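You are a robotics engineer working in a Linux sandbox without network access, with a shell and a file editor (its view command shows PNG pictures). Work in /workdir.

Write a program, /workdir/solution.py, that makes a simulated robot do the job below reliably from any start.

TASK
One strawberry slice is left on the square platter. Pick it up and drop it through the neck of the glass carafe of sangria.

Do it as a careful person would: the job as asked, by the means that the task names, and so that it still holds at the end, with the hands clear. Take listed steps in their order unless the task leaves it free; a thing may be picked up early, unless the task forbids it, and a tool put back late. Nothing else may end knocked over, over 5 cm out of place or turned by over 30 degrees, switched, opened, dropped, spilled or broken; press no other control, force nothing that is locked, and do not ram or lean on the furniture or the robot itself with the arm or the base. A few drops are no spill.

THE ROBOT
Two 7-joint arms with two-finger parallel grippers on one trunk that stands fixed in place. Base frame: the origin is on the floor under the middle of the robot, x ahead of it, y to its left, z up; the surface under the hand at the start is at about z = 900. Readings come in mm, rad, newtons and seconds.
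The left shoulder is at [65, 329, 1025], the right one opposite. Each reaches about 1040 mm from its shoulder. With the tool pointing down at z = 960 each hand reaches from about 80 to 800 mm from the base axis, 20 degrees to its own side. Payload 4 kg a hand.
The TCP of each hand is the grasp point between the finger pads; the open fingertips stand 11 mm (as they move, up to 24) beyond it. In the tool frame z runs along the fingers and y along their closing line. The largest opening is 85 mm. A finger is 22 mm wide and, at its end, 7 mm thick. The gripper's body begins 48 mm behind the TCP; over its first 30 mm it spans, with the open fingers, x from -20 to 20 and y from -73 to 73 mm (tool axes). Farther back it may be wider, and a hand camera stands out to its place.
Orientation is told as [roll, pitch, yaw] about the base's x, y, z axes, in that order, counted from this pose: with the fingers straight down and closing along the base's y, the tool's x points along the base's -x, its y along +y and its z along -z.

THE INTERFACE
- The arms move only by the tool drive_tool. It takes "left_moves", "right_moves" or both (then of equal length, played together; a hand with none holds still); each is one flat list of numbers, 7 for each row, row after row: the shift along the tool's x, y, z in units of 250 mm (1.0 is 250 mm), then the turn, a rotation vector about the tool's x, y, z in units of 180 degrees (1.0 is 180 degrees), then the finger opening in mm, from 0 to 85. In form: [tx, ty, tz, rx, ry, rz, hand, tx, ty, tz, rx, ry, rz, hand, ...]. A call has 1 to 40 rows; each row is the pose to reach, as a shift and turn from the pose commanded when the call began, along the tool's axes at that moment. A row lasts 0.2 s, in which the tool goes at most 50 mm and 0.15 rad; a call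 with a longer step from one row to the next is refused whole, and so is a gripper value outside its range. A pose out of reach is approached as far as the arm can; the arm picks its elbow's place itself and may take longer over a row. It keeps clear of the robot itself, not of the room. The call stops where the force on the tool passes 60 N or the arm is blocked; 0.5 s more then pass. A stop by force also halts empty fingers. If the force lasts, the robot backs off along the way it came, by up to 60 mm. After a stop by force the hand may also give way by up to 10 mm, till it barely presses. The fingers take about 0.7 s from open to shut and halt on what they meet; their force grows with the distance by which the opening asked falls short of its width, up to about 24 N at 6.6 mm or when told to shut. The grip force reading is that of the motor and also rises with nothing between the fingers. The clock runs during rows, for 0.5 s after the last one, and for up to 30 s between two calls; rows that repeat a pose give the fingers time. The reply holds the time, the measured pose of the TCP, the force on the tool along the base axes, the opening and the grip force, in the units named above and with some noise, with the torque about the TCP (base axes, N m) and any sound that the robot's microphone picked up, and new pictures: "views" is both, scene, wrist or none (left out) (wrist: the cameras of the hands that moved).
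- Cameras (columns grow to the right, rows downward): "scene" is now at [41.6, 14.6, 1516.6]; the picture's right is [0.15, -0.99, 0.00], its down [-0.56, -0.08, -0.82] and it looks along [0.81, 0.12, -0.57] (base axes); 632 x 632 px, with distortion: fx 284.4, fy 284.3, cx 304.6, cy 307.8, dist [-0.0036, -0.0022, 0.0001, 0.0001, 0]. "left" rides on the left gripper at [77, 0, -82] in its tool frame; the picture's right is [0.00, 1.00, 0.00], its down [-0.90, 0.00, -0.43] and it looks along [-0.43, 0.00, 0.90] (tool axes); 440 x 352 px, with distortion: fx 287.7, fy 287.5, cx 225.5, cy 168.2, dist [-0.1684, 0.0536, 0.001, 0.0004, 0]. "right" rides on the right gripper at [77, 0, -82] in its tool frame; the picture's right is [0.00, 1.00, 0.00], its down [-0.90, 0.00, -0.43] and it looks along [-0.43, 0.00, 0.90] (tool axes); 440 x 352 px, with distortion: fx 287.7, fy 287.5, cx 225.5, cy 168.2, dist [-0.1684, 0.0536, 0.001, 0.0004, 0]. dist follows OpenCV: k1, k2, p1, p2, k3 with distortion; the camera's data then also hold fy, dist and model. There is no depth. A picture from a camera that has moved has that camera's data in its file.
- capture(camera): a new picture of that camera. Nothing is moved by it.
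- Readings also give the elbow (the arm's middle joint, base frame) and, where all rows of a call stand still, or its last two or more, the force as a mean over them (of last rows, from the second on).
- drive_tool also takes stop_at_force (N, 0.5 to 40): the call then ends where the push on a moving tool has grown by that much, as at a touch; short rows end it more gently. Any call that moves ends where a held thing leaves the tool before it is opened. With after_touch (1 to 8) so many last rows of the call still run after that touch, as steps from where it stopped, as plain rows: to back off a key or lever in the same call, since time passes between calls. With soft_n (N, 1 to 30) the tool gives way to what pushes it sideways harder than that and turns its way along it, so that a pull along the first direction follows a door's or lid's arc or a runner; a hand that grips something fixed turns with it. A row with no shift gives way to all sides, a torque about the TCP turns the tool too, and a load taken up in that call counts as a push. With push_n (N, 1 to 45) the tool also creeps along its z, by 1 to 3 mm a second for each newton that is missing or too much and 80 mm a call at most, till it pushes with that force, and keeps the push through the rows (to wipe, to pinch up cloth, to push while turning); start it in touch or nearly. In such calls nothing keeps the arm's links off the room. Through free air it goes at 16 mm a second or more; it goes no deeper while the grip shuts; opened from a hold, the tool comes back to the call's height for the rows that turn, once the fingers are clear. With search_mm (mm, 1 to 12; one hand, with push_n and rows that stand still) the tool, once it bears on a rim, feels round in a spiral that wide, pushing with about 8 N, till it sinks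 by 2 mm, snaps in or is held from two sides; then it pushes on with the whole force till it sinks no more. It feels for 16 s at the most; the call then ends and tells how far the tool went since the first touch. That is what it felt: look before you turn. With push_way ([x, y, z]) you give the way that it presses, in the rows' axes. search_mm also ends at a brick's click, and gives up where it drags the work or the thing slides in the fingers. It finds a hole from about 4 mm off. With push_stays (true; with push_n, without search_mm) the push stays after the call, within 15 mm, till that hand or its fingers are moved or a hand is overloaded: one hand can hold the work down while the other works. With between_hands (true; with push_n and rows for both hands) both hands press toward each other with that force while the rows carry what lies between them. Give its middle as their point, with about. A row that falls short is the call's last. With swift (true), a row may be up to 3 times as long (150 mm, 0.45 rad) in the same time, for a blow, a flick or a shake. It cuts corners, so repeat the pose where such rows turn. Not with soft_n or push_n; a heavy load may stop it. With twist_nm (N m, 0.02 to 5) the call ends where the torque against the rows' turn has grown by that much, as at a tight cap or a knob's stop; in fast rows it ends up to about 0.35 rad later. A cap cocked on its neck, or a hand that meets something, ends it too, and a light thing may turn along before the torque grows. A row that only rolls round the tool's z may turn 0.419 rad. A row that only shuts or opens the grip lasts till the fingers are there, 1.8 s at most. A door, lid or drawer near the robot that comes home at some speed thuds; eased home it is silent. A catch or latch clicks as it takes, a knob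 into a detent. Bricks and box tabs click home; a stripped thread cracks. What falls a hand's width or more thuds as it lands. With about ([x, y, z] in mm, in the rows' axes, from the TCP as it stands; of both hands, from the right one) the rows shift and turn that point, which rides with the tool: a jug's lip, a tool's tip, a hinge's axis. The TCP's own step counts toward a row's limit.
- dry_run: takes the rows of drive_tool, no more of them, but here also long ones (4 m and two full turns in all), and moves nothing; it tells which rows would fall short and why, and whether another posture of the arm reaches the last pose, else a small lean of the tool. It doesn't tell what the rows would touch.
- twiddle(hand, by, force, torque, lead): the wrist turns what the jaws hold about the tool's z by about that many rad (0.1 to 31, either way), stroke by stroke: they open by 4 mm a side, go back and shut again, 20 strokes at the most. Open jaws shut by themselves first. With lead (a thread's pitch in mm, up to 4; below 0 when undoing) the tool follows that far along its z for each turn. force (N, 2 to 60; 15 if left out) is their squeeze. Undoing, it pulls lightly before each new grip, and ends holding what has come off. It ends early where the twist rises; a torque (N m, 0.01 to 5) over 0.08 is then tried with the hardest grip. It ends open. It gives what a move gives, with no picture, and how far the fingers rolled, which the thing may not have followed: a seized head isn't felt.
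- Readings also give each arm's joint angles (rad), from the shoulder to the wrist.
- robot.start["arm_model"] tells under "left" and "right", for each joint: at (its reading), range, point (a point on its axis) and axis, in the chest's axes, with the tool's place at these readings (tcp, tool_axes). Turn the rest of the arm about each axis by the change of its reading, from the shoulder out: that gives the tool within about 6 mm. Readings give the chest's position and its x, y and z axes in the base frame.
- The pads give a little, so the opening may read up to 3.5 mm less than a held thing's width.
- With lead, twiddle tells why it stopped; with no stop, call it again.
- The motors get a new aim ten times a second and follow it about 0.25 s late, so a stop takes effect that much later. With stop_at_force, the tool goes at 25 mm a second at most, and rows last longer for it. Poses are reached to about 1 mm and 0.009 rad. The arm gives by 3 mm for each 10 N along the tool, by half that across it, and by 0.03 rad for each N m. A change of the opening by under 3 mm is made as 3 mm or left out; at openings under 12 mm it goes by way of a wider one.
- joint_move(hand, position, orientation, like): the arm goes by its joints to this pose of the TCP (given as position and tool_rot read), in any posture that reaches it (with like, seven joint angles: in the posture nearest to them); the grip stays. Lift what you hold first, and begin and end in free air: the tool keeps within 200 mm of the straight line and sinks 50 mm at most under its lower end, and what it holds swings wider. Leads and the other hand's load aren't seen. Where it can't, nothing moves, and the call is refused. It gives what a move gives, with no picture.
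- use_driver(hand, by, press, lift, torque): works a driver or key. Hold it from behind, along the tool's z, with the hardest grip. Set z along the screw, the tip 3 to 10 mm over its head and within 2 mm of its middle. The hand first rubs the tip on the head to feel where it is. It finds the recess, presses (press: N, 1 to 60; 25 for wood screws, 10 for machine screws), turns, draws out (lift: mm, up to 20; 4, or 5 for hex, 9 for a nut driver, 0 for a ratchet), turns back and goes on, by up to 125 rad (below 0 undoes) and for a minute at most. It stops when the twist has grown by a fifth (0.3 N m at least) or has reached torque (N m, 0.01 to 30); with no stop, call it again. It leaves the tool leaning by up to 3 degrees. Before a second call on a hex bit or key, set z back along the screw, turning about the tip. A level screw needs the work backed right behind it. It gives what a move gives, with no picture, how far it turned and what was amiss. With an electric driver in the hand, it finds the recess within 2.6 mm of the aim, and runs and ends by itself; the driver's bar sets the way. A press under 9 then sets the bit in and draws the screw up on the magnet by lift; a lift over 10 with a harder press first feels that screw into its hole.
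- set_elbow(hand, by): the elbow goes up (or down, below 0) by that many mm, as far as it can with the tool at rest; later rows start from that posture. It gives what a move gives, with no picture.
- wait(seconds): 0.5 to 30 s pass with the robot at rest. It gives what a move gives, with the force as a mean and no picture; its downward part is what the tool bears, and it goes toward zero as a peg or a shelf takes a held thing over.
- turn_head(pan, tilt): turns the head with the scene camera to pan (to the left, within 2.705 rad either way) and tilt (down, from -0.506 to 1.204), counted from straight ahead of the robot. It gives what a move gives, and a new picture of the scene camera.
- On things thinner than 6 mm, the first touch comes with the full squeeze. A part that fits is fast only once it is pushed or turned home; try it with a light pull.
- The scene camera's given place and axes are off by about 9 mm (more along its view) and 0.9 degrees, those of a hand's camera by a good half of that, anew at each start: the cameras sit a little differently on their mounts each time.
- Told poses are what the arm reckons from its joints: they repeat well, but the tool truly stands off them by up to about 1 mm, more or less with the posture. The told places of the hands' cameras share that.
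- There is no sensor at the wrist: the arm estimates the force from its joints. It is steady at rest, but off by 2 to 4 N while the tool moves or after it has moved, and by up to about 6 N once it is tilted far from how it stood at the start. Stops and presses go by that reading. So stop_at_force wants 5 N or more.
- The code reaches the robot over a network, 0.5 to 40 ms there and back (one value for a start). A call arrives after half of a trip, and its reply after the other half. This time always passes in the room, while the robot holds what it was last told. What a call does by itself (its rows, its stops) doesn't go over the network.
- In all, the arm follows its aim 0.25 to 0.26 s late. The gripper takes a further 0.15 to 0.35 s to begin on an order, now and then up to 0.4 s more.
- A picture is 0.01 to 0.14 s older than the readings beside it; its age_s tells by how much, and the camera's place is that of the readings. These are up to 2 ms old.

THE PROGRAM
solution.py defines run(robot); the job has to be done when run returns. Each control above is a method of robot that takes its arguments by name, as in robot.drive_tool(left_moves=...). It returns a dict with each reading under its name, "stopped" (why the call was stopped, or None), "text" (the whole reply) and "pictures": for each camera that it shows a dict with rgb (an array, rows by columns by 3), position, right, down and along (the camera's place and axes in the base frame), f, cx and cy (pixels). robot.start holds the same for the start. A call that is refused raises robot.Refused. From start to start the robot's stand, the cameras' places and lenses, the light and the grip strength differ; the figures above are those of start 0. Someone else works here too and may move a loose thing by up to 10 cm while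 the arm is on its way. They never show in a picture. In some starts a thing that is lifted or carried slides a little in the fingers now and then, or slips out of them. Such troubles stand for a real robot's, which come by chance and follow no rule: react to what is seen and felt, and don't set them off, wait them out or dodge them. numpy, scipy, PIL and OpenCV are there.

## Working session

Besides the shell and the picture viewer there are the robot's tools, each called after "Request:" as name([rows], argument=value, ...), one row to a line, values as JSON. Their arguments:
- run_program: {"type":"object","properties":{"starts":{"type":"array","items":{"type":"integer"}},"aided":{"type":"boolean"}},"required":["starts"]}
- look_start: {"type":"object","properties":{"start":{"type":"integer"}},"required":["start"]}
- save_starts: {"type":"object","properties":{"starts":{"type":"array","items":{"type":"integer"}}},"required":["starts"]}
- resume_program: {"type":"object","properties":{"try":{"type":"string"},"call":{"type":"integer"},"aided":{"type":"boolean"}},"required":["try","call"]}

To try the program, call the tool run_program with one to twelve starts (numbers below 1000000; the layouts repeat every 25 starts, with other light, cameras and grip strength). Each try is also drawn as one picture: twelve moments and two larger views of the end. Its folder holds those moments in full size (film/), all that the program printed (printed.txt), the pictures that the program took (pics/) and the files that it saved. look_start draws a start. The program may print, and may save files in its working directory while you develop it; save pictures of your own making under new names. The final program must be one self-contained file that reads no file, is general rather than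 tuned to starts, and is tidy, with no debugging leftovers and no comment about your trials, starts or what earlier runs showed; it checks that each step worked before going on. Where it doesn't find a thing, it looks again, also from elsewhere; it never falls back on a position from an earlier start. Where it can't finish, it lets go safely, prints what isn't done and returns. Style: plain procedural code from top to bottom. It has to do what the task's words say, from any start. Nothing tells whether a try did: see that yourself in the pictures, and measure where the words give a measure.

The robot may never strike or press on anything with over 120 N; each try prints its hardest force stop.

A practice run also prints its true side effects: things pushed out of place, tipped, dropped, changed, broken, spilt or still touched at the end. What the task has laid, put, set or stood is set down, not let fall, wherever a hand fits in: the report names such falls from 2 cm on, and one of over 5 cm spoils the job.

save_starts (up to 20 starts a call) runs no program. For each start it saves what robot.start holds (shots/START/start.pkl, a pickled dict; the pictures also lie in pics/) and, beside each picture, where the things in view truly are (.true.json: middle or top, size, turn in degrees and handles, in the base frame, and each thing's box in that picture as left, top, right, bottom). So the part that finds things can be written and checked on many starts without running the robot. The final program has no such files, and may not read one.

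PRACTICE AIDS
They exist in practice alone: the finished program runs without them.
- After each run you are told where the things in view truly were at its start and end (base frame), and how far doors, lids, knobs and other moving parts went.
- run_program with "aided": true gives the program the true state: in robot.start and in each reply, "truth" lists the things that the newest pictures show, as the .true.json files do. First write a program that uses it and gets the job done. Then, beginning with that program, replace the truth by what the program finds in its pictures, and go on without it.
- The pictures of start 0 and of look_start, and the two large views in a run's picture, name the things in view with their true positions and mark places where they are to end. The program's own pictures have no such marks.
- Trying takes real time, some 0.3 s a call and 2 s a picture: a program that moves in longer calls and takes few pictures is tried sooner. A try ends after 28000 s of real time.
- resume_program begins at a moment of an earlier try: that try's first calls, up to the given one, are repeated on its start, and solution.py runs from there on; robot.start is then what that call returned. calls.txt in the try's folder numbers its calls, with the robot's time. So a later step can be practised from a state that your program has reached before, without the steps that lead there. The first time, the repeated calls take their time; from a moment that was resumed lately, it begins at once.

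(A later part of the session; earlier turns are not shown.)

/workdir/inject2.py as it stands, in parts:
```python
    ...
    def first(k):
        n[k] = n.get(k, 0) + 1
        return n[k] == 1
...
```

```bash
cd /workdir && ls && wc -l main.py && cat main.py
```

```text
approach.py
base.py
calib.pkl
cand.pkl
data.py
ds.pkl
ds.py
grip_exp.py
gs.py
ik.py
inject.py
inject2.py
inject3.py
m.png
main.py
main_v1.py
main_v2.py
main_v3.py
main_v3a.py
maint.py
mk2.py
mont.py
mouth.pkl
pics
rect.png
rect.py
runs
sheet.py
sheet_right.png
sheet_scene.png
shots
solution.py
start0
stats.py
summ.py
t1.py
t10.py
t11.py
t12.py
t13.py
t14.py
t2.py
t3.py
t4.py
t5.py
t6.py
t7.py
t8.py
t9.py
tab.py
tab.txt
tab2.py
tplat.py
trailer.py
v1.py
v2.py
v3.py
z.png
712 main.py
"""Take the strawberry slice from the platter and drop it through the neck of the carafe.

The right hand does the job. Lengths are in mm and angles in rad, in the robot's base frame.
"""
import cv2
import numpy as np
from scipy.ndimage import map_coordinates
from scipy.spatial.transform import Rotation

UP = np.array([0.0, 0.0, 1.0])

# The robot
DOWN = np.diag([-1.0, 1.0, -1.0])    # the tool's axes at orientation [0, 0, 0]
SHOULDER = np.array([65.0, -329.0, 1025.0])
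REACH = 880.0                        # things farther from the shoulder are out of reach
ARM = 705.0                          # shoulder to wrist, with the elbow still a little bent
HAND = 310.0                         # wrist to TCP
TIP = 23.0                           # the fingertips stand this far beyond the TCP
POSTURES = ([-2.2, -0.5, -0.4, 1.4, -0.2, 1.5, 0.6],   # both leave the wrist room to turn
            [1.1, 0.5, 2.3, 1.4, -0.3, 1.5, 0.6])

# The things
COUNTER_Z = 900.0
WIDTH, LENGTH, THICKNESS = 23.5, 31.0, 7.0   # the slice
RED, PINK = 0.28, 0.14               # its least redness, in plain light and in glare
PLATTER_Z = COUNTER_Z + 7
PLATTER_SLOPE = 0.42                 # of its border
FLAT_EDGE, PALE_EDGE, OUTER_EDGE = 87.0, 106.0, 134.0   # from its middle
FRUIT_Z = COUNTER_Z + 130
NECK = (35.0, COUNTER_Z + 175)       # the carafe's round parts, as (radius, height)
RIM = (50.0, COUNTER_Z + 219)
CARAFE_SIDE = np.array([(40, COUNTER_Z), (54, COUNTER_Z + 50), (62, FRUIT_Z), (45, NECK[1]), RIM])

# The way of working
GAP = 42.0                           # opening with which the fingers go round the slice
CARRY_LEAN = 0.64                    # reaches over the carafe, with the camera looking down
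TRAVEL_Z = RIM[1] + 70
READY = [380.0, -200.0, TRAVEL_Z + 20]   # in free air in front of the shoulder
HEAD_POSES = ((0, 0.8), (0, 0.6), (0.4, 0.8), (-0.4, 0.8), (0, 1.0))
LOOKOUTS = ((380, -150), (380, 60), (500, 60), (500, -150))   # for the hand camera, if the head fails


# ---------------------------------------------------------------- geometry

def grid(*ranges):
    return np.stack(np.meshgrid(*ranges, indexing="ij"), -1).reshape(-1, len(ranges))


def steps(reach, step):
    return np.arange(-reach, reach + step / 2, step)


def circle(radius, z, count, turn=0.0):
    angles = np.linspace(0, 2 * np.pi, count, endpoint=False) + turn
    return np.stack([radius * np.cos(angles), radius * np.sin(angles), np.full(count, z)], 1)


def turned(points, angle):
    return Rotation.from_euler("z", angle).apply(points)


def square(half, z, turn):
    side = grid([half], steps(80, 20), [z])
    return np.vstack([turned(side, turn + quarter * np.pi / 2) for quarter in range(4)])


def at_height(point, z):
    return np.array([point[0], point[1], z])


def distance(a, b):
    """Level distance."""
    a, b = np.asarray(a), np.asarray(b)
    return np.hypot(a[..., 0] - b[..., 0], a[..., 1] - b[..., 1])


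def wrap(angle, period=2 * np.pi):
    return (angle + period / 2) % period - period / 2


def turn_between(axes, other):
    return Rotation.from_matrix(axes.T @ other).magnitude()


def bearing(point):
    """Direction of a point as seen from the shoulder."""
    return np.arctan2(point[1] - SHOULDER[1], point[0] - SHOULDER[0])


def tool_axes(heading, lean):
    """Camera side toward heading; the fingers point down, raised toward it by lean."""
    return Rotation.from_euler("yz", [lean, heading + np.pi]).as_matrix() @ DOWN


def in_reach(position, axes):
    return np.linalg.norm(position - HAND * axes[:, 2] - SHOULDER) < ARM


def pose_above(point, ahead=0.0, left=0.0):
    """Pose at travel height with the fingertips above a point, or ahead and left of it."""
    heading = bearing(point)
    tips = at_height(point, 0) + turned([ahead, left, 0.0], heading)
    for lean in np.arange(CARRY_LEAN, 1.2, 0.05):
        axes = tool_axes(heading, lean)
        position = at_height(tips - TIP * axes[:, 2], TRAVEL_Z)
        if in_reach(position, axes):
            break
    return position, axes


def ground(points, platter, edge=OUTER_EDGE):
    """Height of the platter, or of the counter beside it, under each point."""
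    middle, turn = platter
    out = np.abs(turned(points - middle, -turn)[..., :2]).max(-1)
    return np.where(out < edge, PLATTER_Z + PLATTER_SLOPE * np.maximum(out - FLAT_EDGE, 0), COUNTER_Z)


def upward(point, platter):
    """The way that a slice faces when it lies at this point."""
    if ground(point, platter) == COUNTER_Z:
        return UP
    ahead, behind = (ground(point + side * np.eye(3), platter, np.inf) for side in (20, -20))
    normal = UP - (ahead - behind) / 40
    return normal / np.linalg.norm(normal)


def off_carafe(points, carafe):
    """How far each point lies outside the carafe."""
    side = distance(points, carafe) - np.interp(points[..., 2], CARAFE_SIDE[:, 1], CARAFE_SIDE[:, 0])
    return np.maximum(side, points[..., 2] - RIM[1])


def path_clearance(poses, carafe):
    """Least room between the carafe and the hand on its way through these poses."""
    hand = np.vstack([grid([-11, 11], [-30, 0, 30], [TIP, -20]),
                      grid([-20, 20], [-73, -35, 0, 35, 73], [-35, -78]),
                      grid([60, 95], [-50, 0, 50], [-68, -100])]
                     + [circle(55, z, 12) for z in range(-300, -99, 40)])
    room = np.inf
    for (p0, axes0), (p1, axes1) in zip(poses, poses[1:]):
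        turn = Rotation.from_matrix(axes0.T @ axes1).as_rotvec()
        for part in np.linspace(0, 1, 12):
            axes = axes0 @ Rotation.from_rotvec(part * turn).as_matrix()
            room = min(room, off_carafe(p0 + part * (p1 - p0) + hand @ axes.T, carafe).min())
    return room


# ---------------------------------------------------------------- reading pictures

def project(view, points, lens=True):
    rays = points - view["position"]
    depth = np.maximum(rays @ view["along"], 1.0)
    x, y = rays @ view["right"] / depth, rays @ view["down"] / depth
    k1, k2, p1, p2, k3 = view.get("dist", np.zeros(5)) if lens else np.zeros(5)
    r2 = np.minimum(x * x + y * y, 3.0)
    k = 1 + r2 * (k1 + r2 * (k2 + r2 * k3))
    u = x * k + 2 * p1 * x * y + p2 * (r2 + 2 * x * x)
    v = y * k + 2 * p2 * x * y + p1 * (r2 + 2 * y * y)
    return view["cx"] + view["f"] * u, view["cy"] + view.get("fy", view["f"]) * v


def sample(view, image, points, outside=0.0):
    u, v = project(view, points)
    return map_coordinates(image, [v, u], order=1, cval=outside)


def colours_at(view, points):
    rgb = view["rgb"].astype(np.float32)
    return np.stack([sample(view, rgb[..., i], points) for i in range(3)], -1)


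def redness(rgb):
    """About 0 for grey, cream, brown and orange, 0.4 or more for strawberry."""
    r, g, b = np.moveaxis(np.log(rgb.astype(np.float32) + 15), -1, 0)
    return r - g - 0.6 * (g - b)


def log_grey(view, blur):
    return cv2.GaussianBlur(np.log(view["rgb"].astype(np.float32).mean(2) + 12), (0, 0), blur)


def hand_mask(view):
    """The pixels that the fingers, and what they hold, may cover."""
    mask = np.zeros(view["rgb"].shape[:2], np.uint8)
    if "tcp" in view:
        half = view["opening"] / 2
        boxes = [grid([-18, 18], [-half, half], [14, 25])]
        for side in (-1, 1):
            boxes.append(grid([-12, 12], [side * half, side * (half + 12)], [-25, 25]))
            boxes.append(grid([-15, 15], [side * half, side * 75], [-60, -20]))
        for box in boxes:
            corners = np.stack(project(view, view["tcp"] + box @ view["axes"].T, lens=False), 1)
            cv2.fillConvexPoly(mask, cv2.convexHull(corners.astype(np.int32)), 1)
    return mask > 0


def camera_axes(view):
    return np.array([view["down"], view["right"], view["along"]])


def camera_offset(views):
    """Where the hand camera sits against its told place, from the edges of the finger pads."""
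    y, back = GAP / 2, TIP - 35
    edges = [((11, y, TIP), (11, y + 7, TIP), (0, 0, 1), 6),
             ((10, y, TIP), (-10, y, TIP), (0, 1, 0), 6),
             ((-11, y, TIP - 2), (-11, y, back + 2), (0, 1, 0), 8),
             ((11, y + 7, TIP - 1), (11, y + 7, back + 1), (0, 1, 0), 8),
             ((11, y + 1.5, TIP - 1), (11, y + 1.5, back + 1), (0, 1, 0), 8),
             ((11, y + 2, back), (11, y + 7, back), (0, 0, 1), 4)]
    points = np.vstack([np.linspace(a, b, n) for a, b, _, n in edges])
    across = np.vstack([np.tile(normal, (n, 1)) for _, _, normal, n in edges])
    points, across = (np.vstack([a, a * [1, -1, 1]]) for a in (points, across))
    best = np.zeros(3)
    for reach, step, blur, gap in ((15, 1.5, 1.5, 1.0), (2, 0.4, 0.8, 0.6)):
        offsets = best + grid(steps(reach, step), steps(reach, step), steps(2 * reach, step))
        score = 0
        for view in views:
            grey = log_grey(view, blur)
            origin = view["tcp"] - ((offsets - view["offset"]) @ camera_axes(view))[:, None]
            a, b = (sample(view, grey, origin + (points + s * across) @ view["axes"].T) for s in (gap, -gap))
            score = score + np.sqrt(np.abs(a - b)).mean(1)
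        best = offsets[np.argmax(score)]
    return best


def patches(mask, least, most):
    """The convex outlines, filled, of the patches in a mask that have a fitting number of pixels."""
    mask = cv2.morphologyEx(mask.astype(np.uint8), cv2.MORPH_CLOSE, np.ones((3, 3)))
    total, labels, stats, _ = cv2.connectedComponentsWithStats(mask)
    hulls = [cv2.convexHull(np.argwhere(labels == label)[:, ::-1].astype(np.int32))
             for label in range(1, total) if least < stats[label, cv2.CC_STAT_AREA] < most]
    return [cv2.fillConvexPoly(np.zeros_like(mask), hull, 1) for hull in hulls]


def slices_in(view, centre, reach, step, up=UP):
    """Red patches of a slice's size in a plane through centre; the likeliest first."""
    count = len(steps(reach, step))
    points = grid(steps(reach, step), steps(reach, step), [0]).reshape(count, count, 3)
    points = centre + points - (points @ up / up[2])[..., None] * UP
    rgb = colours_at(view, points)
    red = cv2.GaussianBlur(redness(rgb), (0, 0), 0.7 / step)
    light = rgb[..., 0] / np.median(view["rgb"][..., 0])
    fine, coarse = (cv2.GaussianBlur(np.log(rgb[..., 1] + 15), (0, 0), blur / step) for blur in (0.5, 2))
    found = []
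    for mask in (red > RED, (red > PINK) & (light > 0.6), (red > RED) & (light > 1.0)):   # red tiles are dark
        for body in patches(mask, 100 / step ** 2, 1200 / step ** 2):
            area = points[body > 0]
            main_axes = np.linalg.eigh(np.cov(area.T))[1][:, 1:]
            width, length = np.ptp(area @ main_axes, axis=0)
            if not (11 < width < 32 and 20 < length < 43):
                continue
            inward = cv2.distanceTransform(body, cv2.DIST_L2, 3) * step
            outward = cv2.distanceTransform(1 - body, cv2.DIST_L2, 3) * step
            core = inward > 0.55 * inward.max()
            flesh = (inward > 1.2) & ~core
            around = rgb[(outward > 4) & (outward < 14)].mean(1)
            found.append({"top": area.mean(0), "area": area, "width": width,
                          "heading": np.arctan2(main_axes[1, 1], main_axes[0, 1]),
                          "misfit": max(2, abs(width - WIDTH)) + max(2, abs(length - LENGTH)),
                          "pale": np.log((rgb[core, 1].mean() + 5) / (rgb[flesh, 1].mean() + 5)),
                          "streaks": np.median(np.abs(fine - coarse)[core]),
                          "on_platter": np.percentile(around, 20) > 1.3 * np.median(view["rgb"])})
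    return sorted(found, key=lambda piece: piece["misfit"] + distance(piece["top"], centre) * 12 // reach)


def platter_in(view, centre):
    """Middle and turn of the platter, from the edge of its pale part; None if that doesn't stand out."""
    green = cv2.GaussianBlur(view["rgb"][..., 1].astype(np.float32), (0, 0), 1.0)
    pale = np.clip(2 * green / np.median(green) - 2.2, 0, 1) * ~hand_mask(view)
    z = PLATTER_Z + PLATTER_SLOPE * (PALE_EDGE - FLAT_EDGE)
    middle, turn = at_height(centre, 0), 0.0
    for reach, step, turns, gap in ((132, 6, steps(0.8, 0.1), 10), (8, 1, steps(0.1, 0.02), 4)):
        places = middle + grid(steps(reach, step), steps(reach, step), [0])
        turns = turn + turns
        inner, outer = (
            np.array([sample(view, pale, places[:, None] + square(PALE_EDGE + out, z, t)) for t in turns])
            for out in (-gap, gap))
        score = (inner * (1 - outer / 2)).mean(2)
        best_turn, best_place = np.unravel_index(np.argmax(score), score.shape)
        middle, turn = places[best_place], turns[best_turn]
    return (middle, turn) if score.max() > 0.55 else None


def carafe_in(view, centre, reach):
    """Rough place of the carafe, from the red fruit afloat on its dark body; None if not seen."""
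    rgb = cv2.GaussianBlur(view["rgb"].astype(np.float32), (0, 0), 0.8)
    level, free = np.median(rgb[..., 0]), ~hand_mask(view)
    fruit = np.clip((redness(rgb) - 0.1) / 0.25, 0, 1) * (rgb[..., 0] > 0.8 * level) * free
    drink = np.maximum(np.clip(2 - rgb[..., 1] / (0.3 * level), 0, 1) * free, fruit)
    surface = np.vstack([circle(r, FRUIT_Z, n) for r, n in ((10, 6), (22, 12), (34, 18), (45, 18))])
    body = np.vstack([circle(r, COUNTER_Z + z, 10) for r, z in ((20, 30), (30, 60), (40, 90))])
    places = at_height(centre, 0) + grid(steps(reach, 5), steps(reach, 5), [0])
    places = places[distance(places, SHOULDER) < REACH]
    score = (sample(view, fruit, places[:, None] + surface).mean(1)
             * sample(view, drink, places[:, None] + body).mean(1))
    return places[np.argmax(score)] if score.max() > 0.2 else None


def mouth_in(view, centre, reach, step):
    """Exact place of the carafe, from the rings of its neck and rim; None if they don't stand out."""
    grey = log_grey(view, 1.0)
    grey[hand_mask(view)] = np.nan

    def ring_score(places, gap):
        score = 0
        for radius, z in (NECK, RIM):
            outer, inner, before, after = (
                sample(view, grey, places[:, None] + circle(radius + out, z, 64, turn / radius), np.nan)
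                for out, turn in ((gap, 0), (-gap, 0), (0, gap), (0, -gap)))
            across, along = outer - inner, before - after
            edge = (across * np.abs(across) - 0.5 * along ** 2) / (across ** 2 + along ** 2 + 0.01)
            score = score + np.nan_to_num(edge).mean(1)
        return score

    places = at_height(centre, 0) + grid(steps(reach, step), steps(reach, step), [0])
< truncated lines 376-414 >
...ive."""
    for _ in range(2):
        drive(job, position, axes, step)
        here, here_axes = pose(job)
        if job["now"]["stopped"]:
            raise RuntimeError("the arm was stopped: " + job["now"]["stopped"])
        if np.linalg.norm(here - position) < 5 and turn_between(here_axes, axes) < 0.05:
            return
    raise RuntimeError(f"the hand doesn't get to {np.round(position)}")


def touches(job, position, axes, step):
    """A slow move that ends at a touch; tells whether there was one."""
    drive(job, position, axes, step, stop_at_force=6)
    return bool(job["now"]["stopped"])


def set_opening(job, opening, rows=1):
    job["opening"] = float(opening)
    job["now"] = job["robot"].drive_tool(right_moves=[0, 0, 0, 0, 0, 0, job["opening"]] * rows)


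def look(job):
    """A picture of the hand camera, with its corrected place and the hand's pose."""
    job["now"] = job["robot"].drive_tool(right_moves=[0, 0, 0, 0, 0, 0, job["opening"]], views="wrist")
    view = dict(job["now"]["pictures"]["right"], opening=job["opening"], offset=job["offset"])
    view["tcp"], view["axes"] = pose(job)
    view["position"] = view["position"] + job["offset"] @ camera_axes(view)
    return view


def look_with_head(job, pan, tilt):
    job["now"] = job["robot"].turn_head(pan=pan, tilt=tilt)
    return job["now"]["pictures"]["scene"]


def feels_slice(job):
    """Whether the pads press on something. The force is near the noise, so it is read often."""
    forces = []
    while len(forces) < 8:
        job["now"] = job["robot"].wait(seconds=0.5)
        forces.append(job["now"]["right_grasp_force"])
        if len(forces) >= 3 and max(forces) < 0.25:
            return False
    return np.mean(forces) > 0.21


def holds_slice(job, view):
    return np.mean(redness(between_pads(view, job["grasp"]["hold"])) > PINK) > 0.35 or feels_slice(job)


# ---------------------------------------------------------------- the steps

def survey(job, view):
    """Note the slice, on its pale platter, and the carafe; tells whether both are known by now."""
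    middle = np.array([500.0, 0.0, PLATTER_Z + THICKNESS])
    pieces = [piece for piece in slices_in(view, middle, 420, 1.5)
              if piece["pale"] > 0.05 and piece["on_platter"] and distance(piece["top"], SHOULDER) < REACH]
    if job["slice"] is None and pieces:
        job["slice"] = pieces[0]["top"]
        job["platter"] = (job["slice"], 0.0)
    if job["carafe"] is None:
        job["carafe"] = carafe_in(view, middle, 450)
    return job["slice"] is not None and job["carafe"] is not None


def get_ready(job):
    """Rise over the things on the counter and swing the arm into a working posture."""
    here, axes = pose(job)
    drive(job, at_height(here, READY[2]), axes, 30)
    set_opening(job, GAP)
    joints = job["now"]["right_joint angles"]
    for like in POSTURES if joints[0] + joints[2] < 0 else POSTURES[::-1]:
        try:
            job["now"] = job["robot"].joint_move(
                hand="right", position=READY, orientation=[0, 0, -np.pi / 2], like=like)
            break
        except job["robot"].Refused:
            continue
    move(job, np.array(READY), tool_axes(np.pi / 2, 0))


def find_things(job):
    """Look over the counter with the head and, if that is not enough, with the hand."""
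    known = any(survey(job, look_with_head(job, pan, tilt)) for pan, tilt in HEAD_POSES)
    get_ready(job)
    for point in LOOKOUTS:
        if not known:
            move(job, *pose_above(point))
            known = survey(job, look(job))
    if not known:
        raise RuntimeError("the slice is not in sight" if job["slice"] is None else "the carafe is not in sight")


def measure_carafe(job):
    """Find the carafe's mouth from above, from one place after another."""
    for ahead, left in ((-30, 0), (-70, 0), (-130, 0), (-70, 0), (-110, -80), (-110, 60), (-70, 0)):
        move(job, *pose_above(job["carafe"], ahead, left))
        view = look(job)
        mouth = mouth_in(view, job["carafe"], 110, 2)
        if mouth is not None:
            job["carafe"] = mouth
            return
        rough = carafe_in(view, job["carafe"], 200)
        if rough is None:
            rough = carafe_in(look_with_head(job, 0, 0.8), job["carafe"], 200)
        if rough is not None:
            job["carafe"] = rough
    raise RuntimeError("the carafe's mouth is not to be seen")


def misses_at(job, place):
    """The tool's axes in the attempts that have failed at this place."""
    return [axes for spot, axes in job["misses"] if distance(spot, place) < 25]


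def loose_slice(job, view):
    """A slice that lies outside the carafe in this picture, if there is one."""
    for piece in slices_in(view, at_height(job["slice"], PLATTER_Z + THICKNESS), 360, 1.0):
        sight_line = np.linspace(piece["top"], view["position"], 80)
        if (piece["pale"] > (0.05 if piece["on_platter"] else 0.12)
                and off_carafe(sight_line, job["carafe"]).min() > -4
                and distance(piece["top"], SHOULDER) < REACH
                and len(misses_at(job, piece["top"])) < 4):
            return piece
    return None


def search(job):
    """Look for the slice where it last lay, then all round the carafe."""
    for thing, ahead, left in (("slice", -90, 0), ("slice", -40, -80), ("slice", -40, 60),
                               ("carafe", -110, -110), ("carafe", -110, 70), ("carafe", 10, -110),
                               ("carafe", 10, 70)):
        move(job, *pose_above(job[thing], ahead, left))
        view = look(job)
        job["platter"] = platter_in(view, job["platter"][0]) or job["platter"]
        piece = loose_slice(job, view)
        if piece is not None:
            return piece
    move(job, *pose_above(job["slice"], -40, -220))
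    return loose_slice(job, look_with_head(job, 0, 0.8))


def grasp_place(piece, grasp):
    """The TCP's place when the slice's middle lies at the grasp's hold."""
    return piece["top"] - THICKNESS / 2 * grasp["up"] - grasp["axes"] @ grasp["hold"]


def plan_grasp(job, piece):
    """The tool's axes, the way up from the ground, and the hold: the slice's place in the hand.

    Best is a grasp across the slice and square to the ground, unless it has failed here before.
    None if the arm's reach, the carafe and the platter's edge leave no grasp.
    """
    top, platter, present = piece["top"], job["platter"], pose(job)
    up = upward(top, platter)
    tilt = Rotation.from_rotvec(np.cross(UP, up)).as_matrix()
    fingers = grid([-11, 11], [-GAP / 2 - 7, GAP / 2 + 7], [TIP, TIP - 15, TIP - 30])
    best_lean = 0.4 if up[2] < 1 else 0.0    # at the platter's border, the pads' corners get deeper
    choices = []
    for heading in piece["heading"] + np.arange(24) * np.pi / 12:
        twist = abs(wrap(heading - bearing(top)))
        askew = abs(wrap(heading - piece["heading"], np.pi))
        for lean in (0, 0.4, 0.8):
            axes = tilt @ tool_axes(heading, lean)
            foot = np.array([-11.0 if lean else 0.0, 0.0, TIP])
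            around = (fingers - foot) @ axes.T
            held_up = max(ground(top + around, platter) - ground(top, platter) - around[:, 2])
            missed = sum(turn_between(axes, other) < 0.3 for other in misses_at(job, top))
            if twist < 1.7 and held_up < 8 and axes[2, 2] < -0.6:
                grasp = {"axes": axes, "up": up, "hold": foot + (THICKNESS / 2 - 2) * (up @ axes)}
                cost = askew + abs(lean - best_lean) + missed + 0.2 * turn_between(axes, present[1])
                choices.append((cost, grasp))
    for _, grasp in sorted(choices, key=lambda choice: choice[0]):
        position, axes = grasp_place(piece, grasp), grasp["axes"]
        path = [(position + shift, axes) for shift in (-70 * axes[:, 2], 25 * up, 0, -70 * axes[:, 2])]
        path.append(pose_above(top))
        if all(in_reach(*stop) for stop in path) and path_clearance([present] + path, job["carafe"]) > 10:
            return grasp
    return None


def look_closely(job, piece, calibrate=False):
    """See the slice again from near by; None if it isn't where it was."""
    view = look(job)
    if calibrate and len(job["pad_views"]) < 4:
        job["pad_views"].append(view)
        job["offset"] = camera_offset(job["pad_views"])
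        view = look(job)
    for seen in slices_in(view, piece["top"], 55, 0.5, upward(piece["top"], job["platter"])):
        if seen["streaks"] > 0.04 and seen["width"] > 16:
            return seen
    return None


def touch_down(job, position, grasp, lift=2.3):
    """Lower the fingertips from above a position till they touch, and lift them just clear again."""
    axes, up = grasp["axes"], grasp["up"]
    if not (touches(job, position + 8 * up, axes, 4) or touches(job, position - 30 * up, axes, 2)):
        raise RuntimeError("the fingers find no surface under the slice")
    move(job, pose(job)[0] + lift * up, axes)


def straddle(job, piece):
    """Bring the open fingers down on both sides of the slice; None if that can't be done."""
    move(job, *pose_above(piece["top"]))
    for back in (70, 35):
        piece["top"] = at_height(piece["top"], ground(piece["top"], job["platter"]) + THICKNESS)
        grasp = job["grasp"] = plan_grasp(job, piece)
        if grasp is None:
            return None
        axes = grasp["axes"]
        move(job, grasp_place(piece, grasp) - back * axes[:, 2], axes)
        piece = look_closely(job, piece, calibrate=True)
        if piece is None:
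            return None
    for _ in range(3):
        position = grasp_place(piece, grasp)
        move(job, position + 25 * grasp["up"], axes)
        touch_down(job, position, grasp)
        here = pose(job)[0]
        piece["top"] = piece["top"] + (here - position) @ grasp["up"] * grasp["up"]
        piece = look_closely(job, piece)
        if piece is None:
            return None
        along, across, _ = axes.T @ (grasp_place(piece, grasp) - here)
        if abs(along) < 3.5 and abs(across) < 2.5:
            return piece
        move(job, here + 25 * grasp["up"], axes)
    return None


def close_gently(job, piece):
    """Close in small steps till the pads are felt to touch: a full squeeze would crush the slice."""
    grasp = job["grasp"]
    across = np.ptp(piece["area"] @ grasp["axes"][:, 1])
    if grasp["up"][2] < 1:              # at the platter's border, the fingers get deeper when closer
        set_opening(job, across + 4)
        touch_down(job, pose(job)[0] - 8 * grasp["up"], grasp, lift=1.0)
    for opening in np.arange(across + 3, min(piece["width"], WIDTH) - 4, -0.3):
        set_opening(job, opening + 4)   # the gripper makes no step under 3 mm
        set_opening(job, opening)
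        if feels_slice(job):
            return True
    return False


def pick(job, piece):
    """Take the slice and bring it to travel height; tells whether it is then in the hand."""
    spot = piece["top"]
    if distance(spot, job["carafe"]) < 190:
        measure_carafe(job)
    set_opening(job, GAP)
    piece = straddle(job, piece)
    job["holding"] = piece is not None and close_gently(job, piece)
    here, axes = pose(job)
    if job["holding"]:
        job["slice"], job["taken_at"] = piece["top"], here
    if here[2] < RIM[1]:
        move(job, here - 45 * axes[:, 2], axes, step=10)
        job["holding"] = job["holding"] and holds_slice(job, look(job))
        if not job["holding"]:
            set_opening(job, GAP)
        move(job, here - 70 * axes[:, 2], axes)
        move(job, *pose_above(spot))
    job["misses"] = [] if job["holding"] else job["misses"] + [(spot, axes)]
    return job["holding"]


def lower_into_mouth(job, over_rim):
    """Bring the slice down to the middle of the rim; False if the carafe isn't under it."""
    for height in (32, over_rim):
        axes = pose_above(job["carafe"])[1]
        position = at_height(job["carafe"], RIM[1] + height) - axes @ job["grasp"]["hold"]
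        if height > over_rim:
            move(job, position, axes)
        elif touches(job, position, axes, 5):
            return False
        mouth = mouth_in(look(job), job["carafe"], 30, 1)
        if mouth is None or distance(mouth, job["carafe"]) > 7:
            return False
        job["carafe"] = mouth
    return True


def rise(job):
    here, axes = pose(job)
    move(job, at_height(here, TRAVEL_Z), axes)


def drop(job):
    """Carry the slice to the carafe and let it go; tells whether it was seen to leave the fingers there."""
    view = look(job)
    if not holds_slice(job, view):
        job["holding"] = False
        return False
    rough = carafe_in(view, job["carafe"], 160)
    if rough is not None:
        job["carafe"] = rough
    for over_rim in (-3, -3, 5, 12):
        measure_carafe(job)
        if lower_into_mouth(job, over_rim):
            break
        rise(job)
    else:
        raise RuntimeError("the slice can't be brought over the carafe's neck")
    before = between_pads(look(job), job["grasp"]["hold"])
    arrived = alike(between_pads(view, job["grasp"]["hold"]), before) or feels_slice(job)
    set_opening(job, job["opening"] + 14, rows=6)
    job["holding"] = False
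    after = between_pads(look(job), job["grasp"]["hold"])
    rise(job)
    return arrived and not alike(before, after)


def do_job(job):
    find_things(job)
    piece = search(job)
    for _ in range(12):
        if piece is None:
            raise RuntimeError("no slice that can be picked up is in sight")
        if pick(job, piece) and drop(job):
            move(job, *pose_above(job["carafe"], ahead=-140))
            piece = loose_slice(job, look(job))
            if piece is None:
                return
        else:
            piece = search(job)
    raise RuntimeError("the slice didn't stay in the fingers")


def let_go(job):
    """Put a held slice back where it was taken from, and lift the hand clear."""
    if job["holding"]:
        position, axes = job["taken_at"], job["grasp"]["axes"]
        rise(job)
        move(job, *pose_above(job["slice"]))
        move(job, position - 70 * axes[:, 2], axes)
        move(job, position + 25 * job["grasp"]["up"], axes)
        touch_down(job, position, job["grasp"])
        set_opening(job, GAP, rows=3)
    here, axes = pose(job)
    drive(job, here - 70 * axes[:, 2], axes, 20)


def run(robot):
    job = {"robot": robot, "now": robot.start, "opening": 85.0,
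           "offset": np.zeros(3), "pad_views": [],
           "slice": None, "platter": None, "carafe": None, "misses": [],
           "holding": False, "grasp": None, "taken_at": None}
    try:
        do_job(job)
        print("Done: the slice is in the carafe.")
    except (RuntimeError, robot.Refused) as trouble:
        print(f"Not done: the slice was not seen to go into the carafe, as {trouble}.")
        try:
            let_go(job)
        except (RuntimeError, robot.Refused) as trouble:
            print(f"The hand stays where it is, as {trouble}.")
```

```bash
cd /workdir && cat inject2.py mk2.py trailer.py summ.py; diff main.py main_v3.py && echo same
```

```text
_run2 = run
def run(robot):
    mode, dx, dy = MODES[round(float(robot.start['pictures']['scene']['f']), 3)]
    print('mode', mode, dx, dy)
    d = np.array([dx, dy, 0.0]); G = globals(); n = {}
    def first(k):
        n[k] = n.get(k, 0) + 1
        return n[k] == 1
    def patch(name, g):
        f = G[name]; G[name] = lambda *a, **k: g(f, *a, **k)
    if mode == 'A':
        def g(f, job):
            p = f(job)
            if first('s'): p['top'] = p['top'] + d; p['area'] = p['area'] + d; job['slice'] = job['slice'] + d
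            return p
        patch('search', g)
    if mode == 'B':
        def g(f, job, piece, **k):
            p = f(job, piece, **k)
            if first('s'): p['top'] = p['top'] + d; p['area'] = p['area'] + d; job['slice'] = job['slice'] + d
            return p
        patch('look_closely', g)
    if mode == 'C':
        def g(f, job):
            if first('s'): job['carafe'] = job['carafe'] + d
            return f(job)
        patch('measure_carafe', g)
    if mode == 'D':
        def g(f, job):
            if first('s'): job['carafe'] = job['carafe'] + d
            return f(job)
        patch('lower_into_mouth', g)
    if mode == 'E':
        patch('survey', lambda f, job, view: f(job, view) if 'tcp' in view else False)
    if mode == 'F':
        patch('mouth_in', lambda f, *a: None)
    _run2(robot)
import pickle,sys
M={}
for a in sys.argv[1:]:
    s,m,dx,dy=a.split(',')
    f=round(float(pickle.load(open(f'shots/{s}/start.pkl','rb'))['pictures']['scene']['f']),3)
    assert f not in M
    M[f]=(m,float(dx),float(dy))
open('solution.py','w').write(''.join(open(x).read() for x in ('main.py','trailer.py','inject2.py'))+f'MODES={M!r}\n')


import json as _json, time as _time
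_L = open('trace.txt', 'w')
def _fmt(v):
        return '{' + ' '.join(f'{k}={_fmt(x)}' for k, x in v.items() if k in ('top', 'width', 'pale', 'heading', 'streaks', 'misfit', 'up', 'hold')) + '}' if 'top' in v or 'hold' in v else '.'
    if isinstance(v, (bool, np.bool_)): return str(v)
    if isinstance(v, (list, tuple)): return '[' + ','.join(_fmt(x) for x in v[:4]) + ']'
    if isinstance(v, np.ndarray): return str(np.round(v, 1).tolist()) if v.size < 5 else 'M'
    if isinstance(v, (float, np.floating)): return '%.2f' % v
    return str(v)
_J = {}
def _wrap(name):
    f = globals()[name]
    def g(*a, **k):
        if a and isinstance(a[0], dict) and 'robot' in a[0]: _J['j'] = a[0]
        r = f(*a, **k); n = _J['j']['now']; extra = ''
        if name == 'drive': extra = f"{n['right_position']} q{np.round(n['right_joint angles'],2).tolist()} {n['stopped'] or ''}"[:150]
        if name == 'alike': extra = 'c=%.2f' % np.corrcoef(a[0][:, 1], a[1][:, 1])[0, 1]
        if name == 'feels_slice': extra = f"w {_J['j']['opening']:.2f} {n['right_gripper_width']}"
        if name == 'look' and 'truth' in n: extra = str([(x['name'][:5], x['centre'], x.get('tilt')) for x in n['truth'] if x['name'] in ('strawberry slice', 'sangria carafe')])
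        if name == 'between_pads': extra = 'red %.2f' % np.mean(redness(r) > .28); _J['p'] = _J.get('p', []) + [r]; extra += ' corr %.2f' % np.corrcoef(_J['p'][-2][:, 1], r[:, 1])[0, 1] if len(_J['p']) > 1 else ''
        print(f"{n['t']:6.1f} {name}({' '.join(_fmt(x) for x in a[1:] if not isinstance(x, dict))}) -> {_fmt(r)} {extra}", file=_L, flush=True)
        return r
    globals()[name] = g
for _n in 'drive look platter_in slices_in carafe_in mouth_in camera_offset feels_slice holds_slice plan_grasp touch_down pick drop search loose_slice between_pads close_gently survey get_ready alike look_with_head'.split(): _wrap(_n)
import sys,glob,re
for d in sorted(glob.glob('runs/'+sys.argv[1]+'_*'),key=lambda s:int(s.split('start')[1])):
    try: T=open(d+'/trace.txt').read()
    except: print(d,'no trace'); continue
    f=lambda p: re.findall(p,T)
    print(d[5:],'picks',''.join(x[0] for x in f(r'pick\(\) -> (\w+)')),'closes',''.join(x[0] for x in f(r'close_gently\(\) -> (\w+)')),'drops',''.join(x[0] for x in f(r' drop\(\) -> (\w+)')),
      f(r'feels_slice\(\) -> True w (\S+)'),'touch',len(f('touch_down')),
      'alike',f(r' c=(\S+)'),'mouth',len(f('mouth_in')),'None',len(f(r'mouth_in.*None')),'t',T.strip().split('\n')[-1].split()[0], open(d+'/printed.txt').read().strip().replace('\n',' | ')[:150])
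same
```

```bash
cd /workdir && sed -n 368,420p main.py; awk 'length>115' main.py; python3 -m pyflakes main.py 2>&1 | head
```

```text
    return bool(job["now"]["stopped"])


def set_opening(job, opening, rows=1):
    job["opening"] = float(opening)
    job["now"] = job["robot"].drive_tool(right_moves=[0, 0, 0, 0, 0, 0, job["opening"]] * rows)


def look(job):
    """A picture of the hand camera, with its corrected place and the hand's pose."""
    job["now"] = job["robot"].drive_tool(right_moves=[0, 0, 0, 0, 0, 0, job["opening"]], views="wrist")
    view = dict(job["now"]["pictures"]["right"], opening=job["opening"], offset=job["offset"])
    view["tcp"], view["axes"] = pose(job)
    view["position"] = view["position"] + job["offset"] @ camera_axes(view)
    return view


def look_with_head(job, pan, tilt):
    job["now"] = job["robot"].turn_head(pan=pan, tilt=tilt)
    return job["now"]["pictures"]["scene"]


def feels_slice(job):
    """Whether the pads press on something. The force is near the noise, so it is read often."""
    forces = []
    while len(forces) < 8:
        job["now"] = job["robot"].wait(seconds=0.5)
        forces.append(job["now"]["right_grasp_force"])
        if len(forces) >= 3 and max(forces) < 0.25:
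            return False
    return np.mean(forces) > 0.21


def holds_slice(job, view):
    return np.mean(redness(between_pads(view, job["grasp"]["hold"])) > PINK) > 0.35 or feels_slice(job)


# ---------------------------------------------------------------- the steps

def survey(job, view):
    """Note the slice, on its pale platter, and the carafe; tells whether both are known by now."""
    middle = np.array([500.0, 0.0, PLATTER_Z + THICKNESS])
    pieces = [piece for piece in slices_in(view, middle, 420, 1.5)
              if piece["pale"] > 0.05 and piece["on_platter"] and distance(piece["top"], SHOULDER) < REACH]
    if job["slice"] is None and pieces:
        job["slice"] = pieces[0]["top"]
        job["platter"] = (job["slice"], 0.0)
    if job["carafe"] is None:
        job["carafe"] = carafe_in(view, middle, 450)
    return job["slice"] is not None and job["carafe"] is not None


def get_ready(job):
python3.13: No module named pyflakes
```

```bash
cd /workdir && sed -n 305,368p main.py
```

```text
        score = 0
        for radius, z in (NECK, RIM):
            outer, inner, before, after = (
                sample(view, grey, places[:, None] + circle(radius + out, z, 64, turn / radius), np.nan)
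                for out, turn in ((gap, 0), (-gap, 0), (0, gap), (0, -gap)))
            across, along = outer - inner, before - after
            edge = (across * np.abs(across) - 0.5 * along ** 2) / (across ** 2 + along ** 2 + 0.01)
            score = score + np.nan_to_num(edge).mean(1)
        return score

    places = at_height(centre, 0) + grid(steps(reach, step), steps(reach, step), [0])
    score = ring_score(places, 0.8 + 0.4 * step)
    best = places[np.argmax(score)]
    if score.max() < max(0.22, 1.4 * score[distance(places, best) > 15].max()):
        return None
    places = best + grid(steps(2, 0.5), steps(2, 0.5), [0])
    return places[np.argmax(ring_score(places, 1.2))]


def between_pads(view, hold):
    """The colours of the patch between the pads where a held slice shows."""
    patch = hold + grid(steps(9, 0.5) - 2, steps(8, 0.5), [-THICKNESS / 2])
    return colours_at(view, view["tcp"] + patch @ view["axes"].T)


def alike(patch, other):
    return np.corrcoef(patch[:, 1], other[:, 1])[0, 1] > 0.6


# ---------------------------------------------------------------- moving and looking

def pose(job):
    now = job["now"]
    axes = Rotation.from_euler("xyz", now["right_tool_rot"]).as_matrix() @ DOWN
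    return np.array(now["right_position"], float), axes


def drive(job, position, axes, step, **options):
    """Go straight to a pose, by at most step in a row."""
    here, here_axes = pose(job)
    shift = here_axes.T @ (position - here)
    turn = Rotation.from_matrix(here_axes.T @ axes).as_rotvec()
    count = int(min(40, max(np.linalg.norm(shift) / step, np.linalg.norm(turn) / 0.12) + 1))
    rows = [[*(shift * part / 250), *(turn * part / np.pi), job["opening"]]
            for part in np.arange(1, count + 1) / count]
    job["now"] = job["robot"].drive_tool(right_moves=np.ravel(rows).tolist(), **options)


def move(job, position, axes, step=30):
    """A move through free air, which has to arrive."""
    for _ in range(2):
        drive(job, position, axes, step)
        here, here_axes = pose(job)
        if job["now"]["stopped"]:
            raise RuntimeError("the arm was stopped: " + job["now"]["stopped"])
        if np.linalg.norm(here - position) < 5 and turn_between(here_axes, axes) < 0.05:
            return
    raise RuntimeError(f"the hand doesn't get to {np.round(position)}")


def touches(job, position, axes, step):
    """A slow move that ends at a touch; tells whether there was one."""
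    drive(job, position, axes, step, stop_at_force=6)
    return bool(job["now"]["stopped"])
```

```bash
cd /workdir && python3 - <<'E'
s=open('inject2.py').read()
s=s.replace("""    if mode == 'D':
        def g(f, job):
            if first('s'): job['carafe'] = job['carafe'] + d
            return f(job)""","""    if mode == 'D':
        def g(f, job, *a):
            if first('s'): job['carafe'] = job['carafe'] + d
            return f(job, *a)""")
open('inject2.py','w').write(s)
E
python3 mk2.py 33,A,-70,70 34,B,20,-25 35,B,-60,60 36,C,70,70 37,D,-30,40 38,D,60,-60 40,E,0,0 41,F,0,0 && tail -c 400 solution.py
```

```text
 mode == 'E':
        patch('survey', lambda f, job, view: f(job, view) if 'tcp' in view else False)
    if mode == 'F':
        patch('mouth_in', lambda f, *a: None)
    _run2(robot)
MODES={339.1: ('A', -70.0, 70.0), 345.7: ('B', 20.0, -25.0), 334.8: ('B', -60.0, 60.0), 277.5: ('C', 70.0, 70.0), 323.0: ('D', -30.0, 40.0), 307.2: ('D', 60.0, -60.0), 338.5: ('E', 0.0, 0.0), 309.1: ('F', 0.0, 0.0)}
```

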